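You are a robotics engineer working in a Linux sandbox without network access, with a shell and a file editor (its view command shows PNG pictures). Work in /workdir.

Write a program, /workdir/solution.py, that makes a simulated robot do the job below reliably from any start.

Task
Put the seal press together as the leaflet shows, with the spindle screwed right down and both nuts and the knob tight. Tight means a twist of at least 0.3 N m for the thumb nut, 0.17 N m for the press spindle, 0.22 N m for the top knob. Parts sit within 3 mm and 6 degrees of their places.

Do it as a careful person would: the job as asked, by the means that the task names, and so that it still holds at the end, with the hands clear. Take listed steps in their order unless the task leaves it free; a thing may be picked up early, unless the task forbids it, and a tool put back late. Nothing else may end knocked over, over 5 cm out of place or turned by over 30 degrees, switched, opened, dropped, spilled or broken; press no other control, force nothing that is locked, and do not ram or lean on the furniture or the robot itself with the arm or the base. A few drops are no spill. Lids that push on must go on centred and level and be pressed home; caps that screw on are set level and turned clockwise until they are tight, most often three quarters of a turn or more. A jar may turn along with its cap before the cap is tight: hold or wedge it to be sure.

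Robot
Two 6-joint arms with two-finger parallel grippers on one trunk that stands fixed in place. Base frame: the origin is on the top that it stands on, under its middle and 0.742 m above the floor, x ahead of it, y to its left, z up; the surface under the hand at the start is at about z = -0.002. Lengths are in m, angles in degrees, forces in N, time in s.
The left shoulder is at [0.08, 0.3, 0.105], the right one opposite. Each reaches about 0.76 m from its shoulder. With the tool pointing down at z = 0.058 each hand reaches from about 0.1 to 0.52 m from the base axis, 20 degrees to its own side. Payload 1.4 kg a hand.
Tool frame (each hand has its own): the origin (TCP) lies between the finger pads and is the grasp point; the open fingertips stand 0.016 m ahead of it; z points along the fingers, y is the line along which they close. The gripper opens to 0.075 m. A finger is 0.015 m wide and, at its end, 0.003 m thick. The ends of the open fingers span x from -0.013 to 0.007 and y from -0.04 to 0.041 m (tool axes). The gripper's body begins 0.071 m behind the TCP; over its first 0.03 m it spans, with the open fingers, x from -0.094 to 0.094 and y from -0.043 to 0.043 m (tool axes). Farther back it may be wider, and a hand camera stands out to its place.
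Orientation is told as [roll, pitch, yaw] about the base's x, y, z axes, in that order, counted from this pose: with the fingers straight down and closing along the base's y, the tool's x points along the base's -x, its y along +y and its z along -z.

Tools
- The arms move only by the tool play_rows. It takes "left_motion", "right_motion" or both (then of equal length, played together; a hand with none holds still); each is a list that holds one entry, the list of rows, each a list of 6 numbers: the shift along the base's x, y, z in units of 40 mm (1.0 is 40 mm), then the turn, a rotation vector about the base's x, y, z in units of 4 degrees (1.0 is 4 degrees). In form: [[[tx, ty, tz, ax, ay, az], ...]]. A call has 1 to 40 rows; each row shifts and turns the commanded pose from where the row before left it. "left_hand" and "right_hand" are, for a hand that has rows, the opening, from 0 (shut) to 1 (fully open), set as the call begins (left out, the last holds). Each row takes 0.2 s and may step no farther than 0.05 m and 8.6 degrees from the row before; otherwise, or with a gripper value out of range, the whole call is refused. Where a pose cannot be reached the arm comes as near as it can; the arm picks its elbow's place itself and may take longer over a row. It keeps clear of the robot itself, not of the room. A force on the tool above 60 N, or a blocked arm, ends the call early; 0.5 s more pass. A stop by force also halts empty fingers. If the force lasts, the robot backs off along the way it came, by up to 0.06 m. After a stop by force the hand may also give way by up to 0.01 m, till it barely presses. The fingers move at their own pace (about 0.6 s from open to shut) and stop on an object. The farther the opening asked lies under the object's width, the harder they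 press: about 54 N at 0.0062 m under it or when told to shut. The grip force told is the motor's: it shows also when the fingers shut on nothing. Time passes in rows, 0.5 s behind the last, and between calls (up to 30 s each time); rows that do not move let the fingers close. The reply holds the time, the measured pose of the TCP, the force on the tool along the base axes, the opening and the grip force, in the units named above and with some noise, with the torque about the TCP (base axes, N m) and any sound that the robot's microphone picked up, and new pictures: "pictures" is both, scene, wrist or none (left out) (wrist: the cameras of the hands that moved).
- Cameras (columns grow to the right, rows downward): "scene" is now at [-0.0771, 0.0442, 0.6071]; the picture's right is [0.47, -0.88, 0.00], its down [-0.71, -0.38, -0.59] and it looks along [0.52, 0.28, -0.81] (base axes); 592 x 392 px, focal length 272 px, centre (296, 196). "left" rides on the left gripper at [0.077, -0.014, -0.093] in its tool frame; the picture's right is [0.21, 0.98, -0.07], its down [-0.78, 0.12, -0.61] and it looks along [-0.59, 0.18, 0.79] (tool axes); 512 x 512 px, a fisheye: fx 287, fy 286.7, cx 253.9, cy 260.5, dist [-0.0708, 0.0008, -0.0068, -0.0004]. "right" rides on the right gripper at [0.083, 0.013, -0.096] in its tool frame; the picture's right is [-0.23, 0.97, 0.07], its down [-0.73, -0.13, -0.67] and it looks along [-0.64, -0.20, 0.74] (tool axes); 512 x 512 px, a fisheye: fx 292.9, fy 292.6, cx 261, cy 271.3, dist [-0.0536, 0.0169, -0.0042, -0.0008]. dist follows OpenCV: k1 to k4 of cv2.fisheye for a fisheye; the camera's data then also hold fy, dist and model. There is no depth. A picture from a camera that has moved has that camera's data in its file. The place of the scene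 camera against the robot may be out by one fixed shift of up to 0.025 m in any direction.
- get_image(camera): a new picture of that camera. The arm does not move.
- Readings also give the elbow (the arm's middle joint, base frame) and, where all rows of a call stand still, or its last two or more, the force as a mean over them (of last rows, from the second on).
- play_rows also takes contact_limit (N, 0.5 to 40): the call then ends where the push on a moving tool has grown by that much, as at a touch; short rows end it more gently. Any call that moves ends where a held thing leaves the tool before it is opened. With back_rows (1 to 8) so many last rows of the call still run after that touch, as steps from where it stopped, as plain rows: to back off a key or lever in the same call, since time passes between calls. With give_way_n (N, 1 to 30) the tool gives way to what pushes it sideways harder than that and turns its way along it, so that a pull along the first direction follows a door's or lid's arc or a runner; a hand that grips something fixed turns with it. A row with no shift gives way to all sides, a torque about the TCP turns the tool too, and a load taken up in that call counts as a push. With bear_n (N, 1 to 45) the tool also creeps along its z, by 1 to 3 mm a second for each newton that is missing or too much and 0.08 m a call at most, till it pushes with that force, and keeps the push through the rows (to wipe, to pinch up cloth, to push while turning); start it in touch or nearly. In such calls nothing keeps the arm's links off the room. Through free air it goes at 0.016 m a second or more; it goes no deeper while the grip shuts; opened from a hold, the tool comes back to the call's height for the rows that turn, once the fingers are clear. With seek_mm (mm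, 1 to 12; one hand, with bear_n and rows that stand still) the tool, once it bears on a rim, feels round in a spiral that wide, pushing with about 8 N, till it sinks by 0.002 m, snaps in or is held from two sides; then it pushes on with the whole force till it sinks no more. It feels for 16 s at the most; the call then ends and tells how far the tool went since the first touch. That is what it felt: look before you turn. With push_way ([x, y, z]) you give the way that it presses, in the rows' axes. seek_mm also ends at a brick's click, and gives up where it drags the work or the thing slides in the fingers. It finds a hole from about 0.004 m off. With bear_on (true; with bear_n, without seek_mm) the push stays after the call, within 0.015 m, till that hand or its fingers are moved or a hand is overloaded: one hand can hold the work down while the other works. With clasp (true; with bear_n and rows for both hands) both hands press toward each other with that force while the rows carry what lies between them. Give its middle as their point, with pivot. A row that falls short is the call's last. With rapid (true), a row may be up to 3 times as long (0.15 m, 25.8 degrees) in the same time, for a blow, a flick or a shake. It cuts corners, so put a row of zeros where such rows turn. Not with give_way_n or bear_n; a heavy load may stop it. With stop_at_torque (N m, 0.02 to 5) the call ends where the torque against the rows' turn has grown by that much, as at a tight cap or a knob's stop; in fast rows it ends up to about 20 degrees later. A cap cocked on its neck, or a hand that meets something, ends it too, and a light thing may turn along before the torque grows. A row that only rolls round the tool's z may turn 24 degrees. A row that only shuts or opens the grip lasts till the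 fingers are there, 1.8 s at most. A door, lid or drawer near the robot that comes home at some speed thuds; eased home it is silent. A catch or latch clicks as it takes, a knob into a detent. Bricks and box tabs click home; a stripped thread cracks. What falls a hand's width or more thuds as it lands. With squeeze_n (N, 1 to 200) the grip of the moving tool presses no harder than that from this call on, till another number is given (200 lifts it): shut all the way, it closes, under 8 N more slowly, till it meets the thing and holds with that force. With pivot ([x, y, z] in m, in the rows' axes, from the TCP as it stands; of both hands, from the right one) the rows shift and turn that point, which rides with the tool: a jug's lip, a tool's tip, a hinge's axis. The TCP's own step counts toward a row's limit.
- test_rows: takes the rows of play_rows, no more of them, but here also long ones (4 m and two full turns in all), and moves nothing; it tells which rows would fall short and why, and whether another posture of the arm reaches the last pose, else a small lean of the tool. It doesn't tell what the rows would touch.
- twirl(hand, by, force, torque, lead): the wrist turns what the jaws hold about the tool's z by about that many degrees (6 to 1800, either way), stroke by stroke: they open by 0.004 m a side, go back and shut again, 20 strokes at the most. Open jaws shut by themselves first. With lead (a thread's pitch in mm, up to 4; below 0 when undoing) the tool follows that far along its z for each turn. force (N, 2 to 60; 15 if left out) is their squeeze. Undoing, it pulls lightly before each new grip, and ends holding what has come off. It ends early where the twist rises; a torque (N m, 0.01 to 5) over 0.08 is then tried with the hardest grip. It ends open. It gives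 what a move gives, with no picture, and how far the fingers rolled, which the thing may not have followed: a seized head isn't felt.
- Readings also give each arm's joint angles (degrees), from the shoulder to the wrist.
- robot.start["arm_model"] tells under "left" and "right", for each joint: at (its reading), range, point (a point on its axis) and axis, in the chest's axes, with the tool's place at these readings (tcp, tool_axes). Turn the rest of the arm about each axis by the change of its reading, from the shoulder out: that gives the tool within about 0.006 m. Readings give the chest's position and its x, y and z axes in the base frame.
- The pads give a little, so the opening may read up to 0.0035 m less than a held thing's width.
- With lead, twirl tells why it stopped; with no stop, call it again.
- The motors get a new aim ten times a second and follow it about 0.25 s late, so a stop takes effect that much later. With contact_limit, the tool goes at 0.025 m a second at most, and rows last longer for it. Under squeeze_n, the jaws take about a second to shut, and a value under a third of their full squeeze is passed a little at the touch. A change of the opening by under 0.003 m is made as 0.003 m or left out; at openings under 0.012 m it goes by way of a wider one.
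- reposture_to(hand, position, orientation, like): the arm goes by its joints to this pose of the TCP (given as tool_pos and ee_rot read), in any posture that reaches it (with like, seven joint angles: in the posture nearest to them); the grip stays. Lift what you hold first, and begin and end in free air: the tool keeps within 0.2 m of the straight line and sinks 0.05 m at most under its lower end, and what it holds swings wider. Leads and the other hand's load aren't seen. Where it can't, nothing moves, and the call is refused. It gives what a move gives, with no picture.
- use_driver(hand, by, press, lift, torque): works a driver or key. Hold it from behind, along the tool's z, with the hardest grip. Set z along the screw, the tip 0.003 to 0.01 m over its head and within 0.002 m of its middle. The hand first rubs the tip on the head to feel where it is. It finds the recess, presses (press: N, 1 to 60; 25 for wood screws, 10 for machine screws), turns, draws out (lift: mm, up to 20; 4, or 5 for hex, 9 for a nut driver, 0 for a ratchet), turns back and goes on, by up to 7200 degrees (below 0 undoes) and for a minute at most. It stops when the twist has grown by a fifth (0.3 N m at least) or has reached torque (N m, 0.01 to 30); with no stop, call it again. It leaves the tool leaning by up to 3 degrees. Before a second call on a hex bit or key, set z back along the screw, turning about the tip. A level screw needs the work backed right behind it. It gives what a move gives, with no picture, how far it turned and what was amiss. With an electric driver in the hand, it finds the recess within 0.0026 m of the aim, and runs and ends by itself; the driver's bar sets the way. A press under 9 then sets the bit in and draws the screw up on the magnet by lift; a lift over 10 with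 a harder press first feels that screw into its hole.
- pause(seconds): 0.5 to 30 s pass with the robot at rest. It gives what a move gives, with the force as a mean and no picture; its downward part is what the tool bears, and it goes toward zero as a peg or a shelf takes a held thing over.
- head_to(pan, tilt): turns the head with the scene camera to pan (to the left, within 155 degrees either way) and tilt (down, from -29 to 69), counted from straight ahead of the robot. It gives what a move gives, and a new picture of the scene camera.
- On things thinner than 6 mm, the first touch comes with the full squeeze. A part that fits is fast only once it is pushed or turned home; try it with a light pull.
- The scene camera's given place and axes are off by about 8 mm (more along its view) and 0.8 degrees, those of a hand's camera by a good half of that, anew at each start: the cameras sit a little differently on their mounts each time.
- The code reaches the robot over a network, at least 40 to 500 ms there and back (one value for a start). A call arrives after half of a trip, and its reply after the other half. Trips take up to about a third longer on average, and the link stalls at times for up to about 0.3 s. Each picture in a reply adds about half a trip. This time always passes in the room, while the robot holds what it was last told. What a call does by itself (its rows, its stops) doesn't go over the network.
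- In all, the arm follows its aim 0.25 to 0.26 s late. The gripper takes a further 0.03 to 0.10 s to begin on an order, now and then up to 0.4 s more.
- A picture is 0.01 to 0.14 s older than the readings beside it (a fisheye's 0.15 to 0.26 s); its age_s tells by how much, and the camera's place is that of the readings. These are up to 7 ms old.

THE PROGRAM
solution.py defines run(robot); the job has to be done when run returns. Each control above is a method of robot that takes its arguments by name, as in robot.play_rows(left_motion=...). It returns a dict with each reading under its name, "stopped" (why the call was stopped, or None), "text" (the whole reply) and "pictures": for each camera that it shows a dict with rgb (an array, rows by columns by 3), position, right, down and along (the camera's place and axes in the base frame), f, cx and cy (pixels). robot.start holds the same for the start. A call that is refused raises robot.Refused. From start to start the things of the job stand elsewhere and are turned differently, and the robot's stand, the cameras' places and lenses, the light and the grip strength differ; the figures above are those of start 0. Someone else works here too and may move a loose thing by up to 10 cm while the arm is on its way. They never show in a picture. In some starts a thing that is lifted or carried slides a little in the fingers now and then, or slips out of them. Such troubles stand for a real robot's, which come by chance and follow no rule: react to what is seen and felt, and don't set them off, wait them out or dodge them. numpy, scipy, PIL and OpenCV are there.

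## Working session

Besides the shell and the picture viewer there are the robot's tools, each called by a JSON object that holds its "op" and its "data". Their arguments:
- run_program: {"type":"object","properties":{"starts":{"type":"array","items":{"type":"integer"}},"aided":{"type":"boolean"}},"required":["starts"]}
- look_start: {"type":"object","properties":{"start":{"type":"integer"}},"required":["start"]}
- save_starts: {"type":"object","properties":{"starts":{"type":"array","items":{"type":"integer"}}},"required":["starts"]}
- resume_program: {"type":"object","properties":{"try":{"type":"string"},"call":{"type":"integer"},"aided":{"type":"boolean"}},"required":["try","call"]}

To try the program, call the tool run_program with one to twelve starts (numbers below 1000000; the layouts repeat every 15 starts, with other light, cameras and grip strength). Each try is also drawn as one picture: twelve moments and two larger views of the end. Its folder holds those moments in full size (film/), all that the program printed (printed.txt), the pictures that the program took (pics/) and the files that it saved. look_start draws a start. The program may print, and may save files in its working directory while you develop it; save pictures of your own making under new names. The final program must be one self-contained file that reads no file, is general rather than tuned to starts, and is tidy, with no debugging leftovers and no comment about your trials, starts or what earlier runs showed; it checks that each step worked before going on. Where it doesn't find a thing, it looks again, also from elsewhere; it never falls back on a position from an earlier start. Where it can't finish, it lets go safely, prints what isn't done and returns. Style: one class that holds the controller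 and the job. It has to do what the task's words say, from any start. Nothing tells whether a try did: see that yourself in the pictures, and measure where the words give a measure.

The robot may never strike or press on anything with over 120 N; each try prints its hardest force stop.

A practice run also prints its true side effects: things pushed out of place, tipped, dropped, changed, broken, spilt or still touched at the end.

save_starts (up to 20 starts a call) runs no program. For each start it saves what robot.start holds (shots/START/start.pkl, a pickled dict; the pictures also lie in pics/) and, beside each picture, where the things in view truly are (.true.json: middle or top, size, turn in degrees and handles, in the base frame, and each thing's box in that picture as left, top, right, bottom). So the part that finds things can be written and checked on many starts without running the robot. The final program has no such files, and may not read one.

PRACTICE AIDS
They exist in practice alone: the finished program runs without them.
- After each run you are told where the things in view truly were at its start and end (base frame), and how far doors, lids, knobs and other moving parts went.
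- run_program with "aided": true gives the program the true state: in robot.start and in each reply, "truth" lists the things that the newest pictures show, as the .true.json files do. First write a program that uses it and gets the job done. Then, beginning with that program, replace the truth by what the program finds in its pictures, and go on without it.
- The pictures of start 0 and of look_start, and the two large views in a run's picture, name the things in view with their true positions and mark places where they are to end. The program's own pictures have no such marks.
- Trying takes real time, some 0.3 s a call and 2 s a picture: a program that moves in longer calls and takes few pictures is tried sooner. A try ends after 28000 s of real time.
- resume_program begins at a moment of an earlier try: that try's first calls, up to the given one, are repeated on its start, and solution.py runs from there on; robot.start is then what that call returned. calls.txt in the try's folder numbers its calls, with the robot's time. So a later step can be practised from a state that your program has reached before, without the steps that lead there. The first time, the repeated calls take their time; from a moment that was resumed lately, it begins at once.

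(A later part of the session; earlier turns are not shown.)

```bash
cd /workdir && cat src/10_geometry.py src/20_shapes.py src/30_fit.py
```

```text
"""Puts the seal press together: counter die, sleeves, die plate, bridge, nuts, spindle, fly arm, knob.

Every thing is a few convex solids whose outline is fitted to the pictures. All fits feed one
least-squares estimate of the arms' errors, the cameras' mounts, the size of the kit and the places of
the things. The arms are soft, so touch is read from how far the hand stays behind its aim.
"""
from itertools import product
from types import SimpleNamespace as Record

import cv2
import numpy as np
from scipy.spatial import ConvexHull
from scipy.spatial.transform import Rotation

MM = 1e-3
DEG = np.pi / 180
HANDS = ("left", "right")
X, Y, Z = np.eye(3)


# ---------------------------------------------------------------- poses and cameras

def pose(rotation=np.eye(3), position=(0, 0, 0)):
    """Homogeneous transforms; like the other helpers here it also takes stacks."""
    rotation, position = np.asarray(rotation, float), np.asarray(position, float)
    result = np.zeros(np.broadcast_shapes(rotation.shape[:-2], position.shape[:-1]) + (4, 4))
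    result[..., :3, :3], result[..., :3, 3], result[..., 3, 3] = rotation, position, 1
    return result


def shift(x=0, y=0, z=0):
    return pose(position=np.stack(np.broadcast_arrays(x, y, z), -1))


def turn(axis, angle=1.0):
    vectors = np.asarray(angle, float)[..., None] * axis
    return pose(Rotation.from_rotvec(vectors.reshape(-1, 3)).as_matrix().reshape(vectors.shape + (3,)))


def inverse(frame):
    back = np.swapaxes(frame[..., :3, :3], -1, -2)
    return pose(back, -(back @ frame[..., :3, 3:])[..., 0])


def carry(frame, points):
    """Points given in a frame, in the axes in which that frame is given."""
    origin = frame[:3, 3] if frame.ndim == 2 else frame[..., None, :3, 3]
    return np.asarray(points, float) @ np.swapaxes(frame[..., :3, :3], -1, -2) + origin


def nudge(frame, step):
    return frame @ shift(*step[:3]) @ turn(step[3:])


def gap(first, second):
    """The step, in the first frame's axes, that nudges it onto the second."""
    change = inverse(first) @ second
    return np.concatenate([change[..., :3, 3], Rotation.from_matrix(change[..., :3, :3]).as_rotvec()], -1)


def norm(vectors):
    return np.sqrt((np.asarray(vectors) ** 2).sum(-1))


def unit(vectors):
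    return vectors / (norm(vectors)[..., None] + 1e-15)


def heading(vector):
    return np.arctan2(vector[..., 1], vector[..., 0])


def wrap(angle, period=2 * np.pi):
    return (angle + period / 2) % period - period / 2


def rescaled(frame, factor):
    return pose(frame[..., :3, :3], frame[..., :3, 3] * factor)


DOWN = turn(Y, np.pi)


def lens_gain(picture, angle):
    return np.polyval([*picture["dist"][::-1], 1], np.minimum(angle ** 2, 1.7))


def project(picture, points):
    """Pixels of points that are given in the camera's axes."""
    if picture.get("model") == "fisheye":
        radius = norm(points[..., :2]) + 1e-12
        angle = np.arctan2(radius, points[..., 2])
        gain = angle * lens_gain(picture, angle) / radius
    else:
        gain = 1 / np.maximum(points[..., 2], 0.02)
    focus = np.array([picture["f"], picture.get("fy", picture["f"])])
    return points[..., :2] * gain[..., None] * focus + [picture["cx"] - 0.5, picture["cy"] - 0.5]


def sample(image, pixels):
    pixels = np.asarray(pixels, np.float32)
    return cv2.remap(image, pixels[..., 0], pixels[..., 1], cv2.INTER_LINEAR, borderMode=cv2.BORDER_REPLICATE)


# ---------------------------------------------------------------- shapes (in mm, for a kit of size 1)

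def solid(paint, corners, spacing=2.2):
    """A convex solid with its faces' planes and with points strung along its edges."""
    corners = np.asarray(corners, float) * MM
    hull = ConvexHull(corners, qhull_options="Qt C-1e-9")
    planes, face = np.unique(hull.equations.round(7), axis=0, return_inverse=True)
    face = face.ravel()
    marks = []
    for (index, triangle), side in product(enumerate(hull.simplices), range(3)):
        faces = face[index], face[hull.neighbors[index, side]]
        if faces[0] < faces[1]:
            start, end = corners[np.delete(triangle, side)]
            count = int(norm(end - start) / (spacing * MM)) + 1
            run = (end - start) / count
            marks += [[*(start + run * (step + 0.5)), *run, *faces] for step in range(count)]
    marks = np.array(marks)
    middle = corners.mean(0)
    return Record(paint=paint, corners=corners, middle=middle, radius=norm(corners - middle).max(), planes=planes,
                  points=marks[:, :3], runs=marks[:, 3:6], faces=marks[:, 6:].astype(int))


def lathe(paint, profile, x=0, y=0, sides=24):
    angles = np.arange(sides) * 2 * np.pi / sides
    gain = 3 / (2 + np.cos(np.pi / sides))
    return solid(paint, [[x + gain * r * np.cos(a), y + gain * r * np.sin(a), z] for r, z in profile for a in angles])


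def disc(paint, radius, z, x=0, y=0, sides=24):
    return lathe(paint, [(radius, z - 0.05), (radius, z + 0.05)], x, y, sides)


def box(paint, length, width, low, high, x=0, y=0, spacing=2.2):
    return solid(paint, list(product((x - length / 2, x + length / 2), (y - width / 2, y + width / 2), (low, high))),
                 spacing)


def moved(shape, frame):
    result = []
    for part in shape:
        normals = part.planes[:, :3] @ frame[:3, :3].T
        result.append(Record(paint=part.paint, corners=carry(frame, part.corners), middle=carry(frame, part.middle),
                             radius=part.radius, planes=np.c_[normals, part.planes[:, 3] - normals @ frame[:3, 3]],
                             points=carry(frame, part.points), runs=part.runs @ frame[:3, :3].T, faces=part.faces))
    return result


def finger(side):
    cuts = [[(x, side * y, z) for x in (6.5, back) for y in (inner, outer)] for z, back, inner, outer in
            ((13.6, -5.5, -0.17, 2.87), (-12.3, -28.2, 0.54, 7.5), (-55.3, -68.6, 4, 25.4), (-66, -68.6, 4, 25.4))]
    return [solid("finger", cuts[0] + cuts[1]), solid("finger", cuts[1] + cuts[2] + cuts[3])]


POSTS = (-62, 62)
BALL = [(15 * np.sin(a), 13.5 - 13.7 * np.cos(a)) for a in (np.arange(8) + 0.5) * np.pi / 8]
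FINGERS = {side: finger(side) for side in (-1, 1)}
SHAPES = {
    "base": [box("green", 219.2, 89.2, 0, 13.5), disc("steel", 27.9, 20.7, sides=36), disc("green", 20.6, 20.8, sides=36),
             *(disc("steel", 5.4, 18.3, x, y, 12) for x in (-98, 98) for y in (-32, 32)),
             *(lathe("steel", [(6.9, 18), (6.9, 81.9), (5.9, 82.9)], x, sides=16) for x in POSTS),
             *(lathe("steel", [(3.9, 82.9), (3.9, 106.8), (3.1, 107.6)], x, sides=16) for x in POSTS)],
    "die": [lathe("copper", [(19.5, 0), (20, 1), (20, 17.2), (19.2, 18)], sides=32)],
    "sleeve": [lathe("red", [(12.5, 0), (12.5, 34)]), disc("hole", 7.5, 34)],
    "plate": [box("steel", 156, 41.2, 14.3, 28.3), lathe("black", [(10.9, 28.3), (10.9, 34)]),
              lathe("brass", [(19.8, 0), (19.8, 14.3)]), *(disc("hole", 7.8, 28.3, x) for x in POSTS)],
    "bridge": [box("green", 156, 35.7, 0, 18.1), lathe("brass", [(14.9, 18.1), (14.9, 22.3)]), disc("hole", 8.6, 22.3),
               *(disc("hole", 4.8, 18.1, x, sides=12) for x in POSTS)],
    "nut": [lathe("brass", [(12.5, 0), (13.2, 1), (13.2, 10.1), (8.9, 15), (4.4, 16)])],
    "spindle": [lathe("steel", [(14.5, 25), (15.5, 26), (15.5, 45), (14.5, 46)]), lathe("steel", [(7.3, 0), (7.3, 25)], sides=16),
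                box("steel", 12, 12, 46, 56.5), lathe("steel", [(3.9, 56.5), (3.9, 66.5)], sides=12)],
    "fly arm": [box("black", 146, 14.7, 8.8, 18.2), box("black", 24.4, 24.4, 8.6, 18.4),
                *(lathe("brass", BALL, x, sides=18) for x in (-82, 82))],
    "knob": [lathe("black", [(11.2, 9), (14.5, 12), (14.5, 24), (12, 26.5), (6, 28.3)]), lathe("black", [(10.2, 0), (10.2, 9)])],
    "block": [box("wood", 60, 60, 0, 35.4)],
}
ROUND = ("die", "sleeve", "nut", "knob", "spindle")


# ---------------------------------------------------------------- fitting outlines

def cast(shape, eye, ways):
    """How far each ray goes, and which solid it meets first (-1 for none)."""
    depth, which = np.full(len(ways), np.inf), np.full(len(ways), -1)
    for index, part in enumerate(shape):
        towards = part.middle - eye
        near = np.flatnonzero(towards @ towards - (ways @ towards) ** 2 < part.radius ** 2)
        slope = ways[near] @ part.planes[:, :3].T + 1e-12
        reach = -(part.planes[:, :3] @ eye + part.planes[:, 3]) / slope
        enter = np.where(slope < 0, reach, 0).max(1)
        hit = (enter < np.where(slope > 0, reach, np.inf).min(1)) & (enter < depth[near])
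        depth[near[hit]], which[near[hit]] = enter[hit], index
    return depth, which


def outline(shape, eye):
    """Visible points where the paint changes, with the outline's run and outward way there."""
    rims = []
    for index, part in enumerate(shape):
        front = (part.planes[:, :3] @ eye + part.planes[:, 3] > 0)[part.faces]
        rim = front[:, 0] != front[:, 1]
        rims.append((part.points[rim], part.runs[rim], np.full(rim.sum(), index)))
    points, runs, owner = map(np.concatenate, zip(*rims))
    outward = unit(np.cross(runs, points - eye))
    outward *= np.sign(((points - np.array([part.middle for part in shape])[owner]) * outward).sum(1))[:, None]
    sights = np.vstack([points + 0.4 * MM * outward, points - 0.2 * MM * outward]) - eye
    depth, which = (values.reshape(2, -1) for values in cast(shape, eye, unit(sights)))
    paints = np.array([part.paint for part in shape] + [""])
    seen = (depth[0] > norm(points - eye) - 1.2 * MM) & (paints[which[0]] != paints[owner]) & (which[1] == owner)
    return points[seen], runs[seen], outward[seen], owner[seen]


def find_edges(picture, shape, frame, reach, free):
    """For each point of the outline, the likeliest edge in the picture within reach (pixels)."""
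    points, runs, outward, owner = outline(shape, inverse(frame)[:3, 3])
    if len(points) < 6:
        return None
    pixels, ahead, beside = project(picture, carry(frame, [points, points + runs / 10, points + 0.1 * MM * outward]))
    along = unit(ahead - pixels)
    across = along[:, ::-1] * [1, -1]
    gain = ((beside - pixels) * across).sum(1) / (0.1 * MM)
    length = np.minimum(10 * norm(ahead - pixels), 4)
    keep = (sample(free, pixels[None])[0] > 0) & (length > 0.15)
    if keep.sum() < 6:
        return None
    shown = length[keep].sum() / length.sum()
    points, outward, owner, pixels, along, across, gain, length = (
        values[keep] for values in (points, outward, owner, pixels, along, across, gain, length))
    steps = np.arange(-np.ceil(reach) - 1.5, np.ceil(reach) + 1.6, 0.5)
    line = pixels[:, None] + steps[:, None] * across[:, None]
    profile = sum(sample(picture["light"], line + side * along[:, None]) for side in (-1, 0, 1)) / 3
    slope = norm(profile[:, 2:] - profile[:, :-2])
    tone = 160 * np.sqrt(profile + 0.01)
    peak = (slope[:, 1:-1] >= slope[:, :-2]) & (slope[:, 1:-1] > slope[:, 2:]) & (sample(free, line)[:, 2:-2] > 0)
    strength = norm(tone[:, 3:-1] - tone[:, 1:-3]) * peak
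    steps = steps[2:-2]
    rows, best = np.arange(len(pixels)), (strength ** 0.7 * np.exp(-(steps / reach) ** 2)).argmax(1)
    before, top, after = (slope[rows, best + step] for step in range(3))
    offset = steps[best] + np.clip(0.25 * (before - after) / np.minimum(before - 2 * top + after, -1e-9), -0.25, 0.25)
    return Record(pixels=pixels, owner=owner, length=length, shown=shown, offset=offset,
                  weight=length * np.clip((strength[rows, best] - 3) / 9, 0, 1),
                  slopes=np.c_[outward, np.cross(points, outward)] * gain[:, None])


def fit_outline(picture, shape, start, spread, reaches, free, prior=None):
    """Moves a shape, given in the camera's axes, onto its edges. spread is the doubt about the prior pose."""
    prior = start if prior is None else prior
    belief = np.diag(np.asarray(spread, float) ** -2) if np.ndim(spread) == 1 else np.linalg.inv(spread)
    frame, edges = start, None
    for reach in reaches:
        edges = find_edges(picture, shape, frame, reach, free)
        if edges is None:
            return None
        pull = belief @ gap(prior, frame)
        edges.miss = edges.offset
        for width in np.linspace(reach / 2, max(reach / 6, 0.45), 5):
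            weight = edges.weight / 3 / (1 + (edges.miss / width) ** 2 / 2) ** 2 / max(width, 1.0) ** 2
            edges.knowledge = edges.slopes.T @ (edges.slopes * weight[:, None])
            step = np.linalg.solve(edges.knowledge + belief, edges.slopes.T @ (weight * edges.offset) - pull)
            edges.miss = edges.offset - edges.slopes @ step
        frame = nudge(frame, step)
    edges.frame = frame
    edges.support = edges.weight * np.exp(-edges.miss ** 2 / 2)
    edges.score = edges.support.sum() / edges.length.sum()
    return edges


def blot(mask, picture, shape, frame, rim=3, value=0):
    """Paints a shape, given in the camera's axes, into a mask."""
    for part in shape:
        points = carry(frame, np.vstack([part.corners, part.points[::3]]))
        points = points[points[:, 2] > 0.005]
        if len(points) > 2:
            hull = cv2.convexHull(project(picture, points).round().astype(np.int32))
            cv2.fillConvexPoly(mask, hull, value)
            if rim:
                cv2.polylines(mask, [hull], True, value, 2 * rim)
    return mask
```

```bash
cd /workdir && cat tools/lib.py tools/e2.py tools/cal2.py
```

```text
import numpy as np, cv2, pickle, time
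from scipy.spatial.transform import Rotation as Rot
DOWN=np.diag([-1.,1.,-1.])
def rv(v): return Rot.from_rotvec(v).as_matrix()
def rlog(R): return Rot.from_matrix(R).as_rotvec()
def rz(a): return rv([0,0,a])
def unit(v):
    v=np.asarray(v,float); return v/np.linalg.norm(v)
def pose(R,p):
    T=np.eye(4);T[:3,:3]=R;T[:3,3]=p;return T
def inv(T): return pose(T[:3,:3].T,-T[:3,:3].T@T[:3,3])
def tool_pose(r,h):
    return pose(Rot.from_euler('xyz',r[h+'_ee_rot'],degrees=True).as_matrix()@DOWN,r[h+'_tool_pos'])
def cam_pose(p):
    R=np.array([p['right'],p['down'],p['along']]).T
    u,_,v=np.linalg.svd(R)
    return pose(u@v,p['position'])
def proj(p,X):
    X=np.asarray(X,float)
    if p.get('model')=='fisheye':
        r=np.hypot(X[...,0],X[...,1])+1e-12;t=np.arctan2(r,X[...,2]);k=p['dist'];t2=t*t
        d=t*(1+t2*(k[0]+t2*(k[1]+t2*(k[2]+t2*k[3]))))/r
        return np.stack([p['cx']+p['f']*d*X[...,0],p['cy']+p['fy']*d*X[...,1]],-1)
    return np.stack([p['cx']+p['f']*X[...,0]/X[...,2],p['cy']+p['f']*X[...,1]/X[...,2]],-1)
def rays(p,uv):
    uv=np.asarray(uv,float)
    x=(uv[...,0]-p['cx'])/p['f'];y=(uv[...,1]-p['cy'])/p.get('fy',p['f'])
    if p.get('model')=='fisheye':
        d=np.hypot(x,y)+1e-12;t=d.copy();k=p['dist']
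        for _ in range(12):
            t2=np.minimum(t*t,2);t=d/(1+t2*(k[0]+t2*(k[1]+t2*(k[2]+t2*k[3]))))
        return np.stack([x/d*np.sin(t),y/d*np.sin(t),np.cos(t)],-1)
    v=np.stack([x,y,np.ones_like(x)],-1);return v/np.linalg.norm(v,axis=-1,keepdims=True)
def app(T,X): return np.asarray(X,float)@T[:3,:3].T+T[:3,3]
def onplane(p,uv,z,T=None):
    T=cam_pose(p) if T is None else T
    d=rays(p,uv)@T[:3,:3].T
    return T[:3,3]+d*((z-T[2,3])/d[...,2:])
class Kin:
    def __init__(s,start,h):
        m=start['arm_model'][h];I=[0,1,3,4,5,6];c=np.array(start['chest position'])
        s.at=np.radians(np.array(m['at'])[I]);s.rng=np.radians(np.array(m['range'])[I])
        s.pt=np.array(m['point'])[I]+c;s.ax=np.array([unit(m['axis'][i]) for i in I])
        u,_,v=np.linalg.svd(np.array(m['tool_axes']).T)
        s.T0=pose(u@v,np.array(m['tcp'])+c)
    def fk(s,q,full=False):
        T=np.eye(4);P=[];A=[]
        for i in range(6):
            P.append(app(T,s.pt[i]));A.append(T[:3,:3]@s.ax[i])
            R=rv(s.ax[i]*(q[i]-s.at[i]));T=T@pose(R,s.pt[i]-R@s.pt[i])
        T=T@s.T0
        return (T,np.array(P),np.array(A)) if full else T
    def ik(s,T,q=None):
        sg=-np.sign(s.ax[0][2]);W=app(T,[-0.0440,0,-0.1663])-[s.pt[0][0],s.pt[0][1],s.pt[1][2]]
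        a=np.arctan2(W[1],W[0]);R=rz(-a)@T[:3,:3];z=R[:,2]
        ph=np.arctan2(z[0],z[2])%(2*np.pi);side=np.arcsin(z[1])
        r=np.hypot(W[0],W[1])-0.02-0.074*np.sin(ph);h=W[2]-0.074*np.cos(ph)
        L1,L2=0.264,0.2522;d=np.hypot(r,h)
        c=(d*d-L1*L1-L2*L2)/(2*L1*L2);e=np.arccos(np.clip(c,-1,1))
        q2=np.arctan2(r,h)-np.arctan2(L2*np.sin(e),L1+L2*np.cos(e));q3=e+np.radians(13.76)
        R0=rv([0,ph-np.pi,0])@rv([side,0,0])@DOWN;M=R0.T@R;roll=np.arctan2(M[1,0],M[0,0])
        q=np.array([-sg*a,q2,q3,ph-q2-q3,np.pi/2+sg*side,-sg*roll])
        q=np.clip(q,s.rng[:,0],s.rng[:,1]);F=s.fk(q)
        return q,np.linalg.norm(np.r_[T[:3,3]-F[:3,3],0.2*rlog(T[:3,:3]@F[:3,:3].T)])
def joints(r,h): return np.radians(np.array(r[h+'_joint angles'])[[0,1,3,4,5,6]])
class Bot:
    def __init__(s,robot):
        s.robot=robot;s.r=robot.start;s.log=[('start',{},robot.start)]
        s.cmd={h:tool_pose(s.r,h) for h in('left','right')}
    def call(s,name,**k):
        t=time.time()
        s.r=getattr(s.robot,name)(**k);s.r['cmd']={h:T.copy() for h,T in s.cmd.items()};s.r['wall']=time.time()-t
        s.log.append((name,k,s.r));return s.r
    def rows(s,A,B,step=0.03,turn=7):
        d=B[:3,3]-A[:3,3];w=np.degrees(rlog(B[:3,:3]@A[:3,:3].T))
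        n=max(1,int(np.ceil(max(np.linalg.norm(d)/step,np.linalg.norm(w)/turn))))
        return [list(map(float,np.r_[d/n/0.04,w/n/4]))]*n
    def move(s,h,T,step=0.03,turn=7,still=2,grip=None,**k):
        rows=s.rows(s.cmd[h],T,step,turn)+[[0.]*6]*still
        s.cmd[h]=T.copy()
        if grip is not None:k[h+'_hand']=grip
        while rows:
            kk=dict(k)
            if len(rows)>40: kk.pop('pictures',None)
            r=s.call('play_rows',**{h+'_motion':[rows[:40]]},**kk);rows=rows[40:]
            if r['stopped']:print('STOP',r['stopped']);break
        return r
    def save(s,n='log.pkl'): pickle.dump(s.log,open(n,'wb'))
def ori(yaw,pitch=0,roll=0):
    return rz(np.radians(yaw))@rv([0,-np.radians(pitch),0])@rz(np.radians(roll))@DOWN
def at(h,p,pitch=0,roll=0,dr=0,side=0):
    o=np.array([.06,.3 if h=='left' else -.3]);d=np.array(p[:2])-o;a=np.arctan2(d[1],d[0])
    return pose(rv(np.radians(side)*np.r_[unit(d),0])@ori(np.degrees(a),pitch,roll),np.array(p)+dr*np.r_[unit(d),0])
B=np.array([0.318,0.166,0])
def plan():
    P=[];L='left';R='right'
    P.append((R,at(R,[.3,-.25,.12]),1,'wrist'))
    for g in(.7,.4,.2,0):P.append((R,at(R,[.3,-.25,.05]),g,'wrist'))
    P.append((L,at(L,[.25,.36,.12]),1,'wrist'))
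    for g in(.7,.4,.2,0):P.append((L,at(L,[.25,.36,.05]),g,'wrist'))
    P.append((L,at(L,[.404,.475,.06],0,60),1,'wrist'))
    P.append((L,at(L,[.404,.475,.06],20,-60),1,'wrist'))
    P.append((L,at(L,[.39,.43,.075],55),1,'wrist'))
    P.append((L,at(L,[.412,.295,.075],55),1,'wrist'))
    P.append((L,at(L,[.412,.295,.075],55,0,.04),1,'wrist'))
    P.append((L,at(L,[.555,.27,.09],55),1,'wrist'))
    P.append((L,at(L,[.555,.245,.07],30),1,'wrist'))
    P.append((L,at(L,[.475,.12,.06],10,-20),1,'wrist'))
    P.append((L,at(L,[.45,.15,.16],15),1,'wrist'))
    for pi,ro,dr,z,si in[(0,0,0,.15,0),(0,55,0,.15,0),(0,105,0,.15,0),(25,100,0,.16,0),(25,50,0,.2,20),(25,0,.03,.2,0),(45,0,0.03,.17,0),(25,-50,0,.2,-20),(25,-100,0,.16,0),(0,-105,0,.15,0),(0,-90,0,.15,-30),(0,-50,0,.15,0),(0,0,-.06,.15,0),(10,0,-.09,.08,0),(0,0,-.05,.15,0)]:
        P.append((L,at(L,B+[0,0,z],pi,ro,dr,si),1,'wrist'))
    P.append((R,at(R,[.221,-.136,.07],0,-70),1,'wrist'))
    P.append((R,at(R,[.24,-.16,.08],45,0,.03),1,'wrist'))
    P.append((R,at(R,[.275,.027,.075],50,0),1,'wrist'))
    P.append((R,at(R,[.275,.027,.07],10,0,.03),1,'wrist'))
    P.append((R,at(R,[.275,.027,.07],10,70),1,'wrist'))
    P.append((R,at(R,[.275,.027,.07],10,-70),1,'wrist'))
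    P.append((R,at(R,[.25,-.08,.2],45,0),1,'wrist'))
    for ro in(0,-50,-100,50,100):P.append((L,at(L,[.27,.07,.16],5,ro),.7,'both'))
    P.append((R,at(R,[.25,-.25,.15],10,0),1,'none'))
    P.append((L,at(L,B+[0,0,.14]),.7,'wrist'))
    return P
def run(robot):
    b=Bot(robot)
    for h,T,g,pic in plan():
        r=b.move(h,T,grip=g,still=3,pictures='none' if pic=='both' else pic)
        if pic=='both':b.call('get_image',camera='right')
    T=b.cmd['left'].copy()
    for ax in(0,1,2):
        for d in[1]*6+[-1]*12+[1]*6:
            T[ax,3]+=d*1e-3;b.move('left',T,still=1,pictures='wrist' if len(b.log)%2 else 'none')
    for i in range(4): b.call('pause',seconds=2)
    b.save()
if __name__=='__main__':
    d=pickle.load(open('shots/14/start.pkl','rb'));K={h:Kin(d,h) for h in('left','right')}
    for i,(h,T,g,pic) in enumerate(plan()):
        q,e=K[h].ik(T)
        if e>.001:print(i,h,np.degrees(q).round(),round(e,4))
from vis import *
from shapes import MK
from scipy.optimize import least_squares
np.set_printoptions(suppress=True,linewidth=200,precision=2)
D=pickle.load(open('../tmp/base1.pkl','rb'));PT=pickle.load(open('../tmp/parts1.pkl','rb'))
def grav(K,q):
    T,P,A=K.fk(q,True);W=app(T,[-.044,0,-.166])
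    ms=[(1,1.2,(P[1]+P[2])/2),(2,.85,(P[2]+P[3])/2),(3,.46,(P[3]+3*W)/4),(4,.35,app(T,[-.044,0,-.16])),(5,.5,app(T,[-.044,0,-.09]))]
    return np.array([sum(np.cross(c-P[j],[0,0,-9.81*m])@A[j] for l,m,c in ms if l>=j) for j in range(6)])
for run in['004_start0','005_start14','005_start29']:
    L=pickle.load(open(f'../runs/{run}/log.pkl','rb'));h='left';K=Kin(L[0][2],h)
    O=[(d[2],pose(T[:3,:3],T[:3,3]*62/61),H,None) for d,T,H in D if d[0]==run and d[1]==h and d[2]<55 and not(run[2]=='4' and d[2] in(11,12))]
    O+=[(d[2],nudge(T,np.r_[0,0,MK[n][3]/2e3,0,0,0]),H+np.diag([0,0,0,4e4,4e4,400]),d[3]) for n,d,T,H,sc in PT if d[0]==run and d[1]==h and sc>.7 and n not in('fly arm','press spindle')]
    Q=[joints(L[o[0]][2],h) for o in O];G=[grav(K,q) for q in Q];E=[inv(K.fk(q))@cam_pose(L[o[0]][2]['pictures'][h]) for q,o in zip(Q,O)]
    def cov(T,H,t):
        C=np.linalg.inv(H+np.eye(6))*4+np.diag([1e-8]*3+[1e-6]*3)
        if t: v=T[:3,:3].T@T[:3,3];C[:3,:3]+=np.eye(3)*2e-7+np.outer(v,v)*.015**2;C[3:,3:]+=np.eye(3)
        return np.linalg.cholesky(np.linalg.inv(C)).T
    S=[cov(*o[1:]) for o in O]
    def tool(x,q,g):
        F=K.fk(q+x[:6]+x[6:12]*g);F0,P,A=K.fk(q,True)
        F[:3,3]+=x[23:26]+x[26]*unit(P[2]-P[1])+x[27]*unit(P[3]-P[2])+x[28]*np.cross(A[1],[0,0,1])+x[29]*A[1]+x[30]*(F0[:3,3]-F[:3,3])+x[31]*A[4]
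        return F
    def errs(x):
        r=[]
        for (i,T,H,t),q,g,e in zip(O,Q,G,E):
            C=nudge(tool(x,q,g)@e,x[12:18]);Tp=inv(C)@(pose(rz(np.radians(t['yaw'])),t['centre']) if t else pose(rz(x[21]),x[18:21]));Tp[:3,3]/=x[22];r.append(gap(T,Tp))
        return np.array(r)
    def res(x):
        r=np.array([a@b for a,b in zip(S,errs(x))]);n=np.linalg.norm(r,axis=1,keepdims=True);return (r*np.sqrt(25*np.log1p(n*n/25))/n).ravel()
    for name,cs,ls,al in[('off',1e-7,1e-7,1e-7),('comp',.03,1e-7,1e-7),('links',.03,.002,1e-7)]:
        x0=np.zeros(32);x0[18:23]=(.374,.17,-.002,.8,.925) if run[2]=='4' else (.3,.16,-.006,.72,1)
        sg=np.r_[[.04]*6,[cs]*6,[.005]*3,[.01]*3,1,1,.02,1,.05,[.03]*3,[ls]*4,al,ls];x1=x0.copy();x1[3]=-.08 if run[2]=='4' else .09
        s=least_squares(lambda x:np.r_[res(x),(x-x0)/sg],x1,x_scale=sg,max_nfev=25);x=s.x;e=errs(x)*([1e3]*3+[57.3]*3)
        print(run,name,len(O),round(s.cost),np.median(np.abs(e),0),'off',np.degrees(x[:6]),'c',np.degrees(x[7:11]),'\n     l',x[23:30]*1e3,x[30].round(2),'mount',x[12:15]*1e3,np.degrees(x[15:18]),'base',x[18:21]*1e3,'k',x[22].round(4),'tcp err',(tool(x,K.at,grav(K,K.at))-K.fk(K.at))[:3,3]*1e3)

        if name=='comp':
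            for o,ee in zip(O,e):
                if np.abs(ee[:3]).max()>3: print('       out',o[0],o[3]['name'] if o[3] else 'base',ee)
            if run[2]=='5':
                R=[]
                for d,T,H in D:
                    if d[0]==run and d[2]>52:
                        r=L[d[2]][2];q=joints(r,h);C=nudge(tool(x,q,grav(K,q))@inv(K.fk(q))@cam_pose(r['pictures'][h]),x[12:18]);W=C@pose(T[:3,:3],T[:3,3]*62/61*x[22]);R.append(app(inv(W),r['left_tool_pos'])*1e3)
                R=np.array(R);print((R-np.median(R,0)).T.round(1))
```

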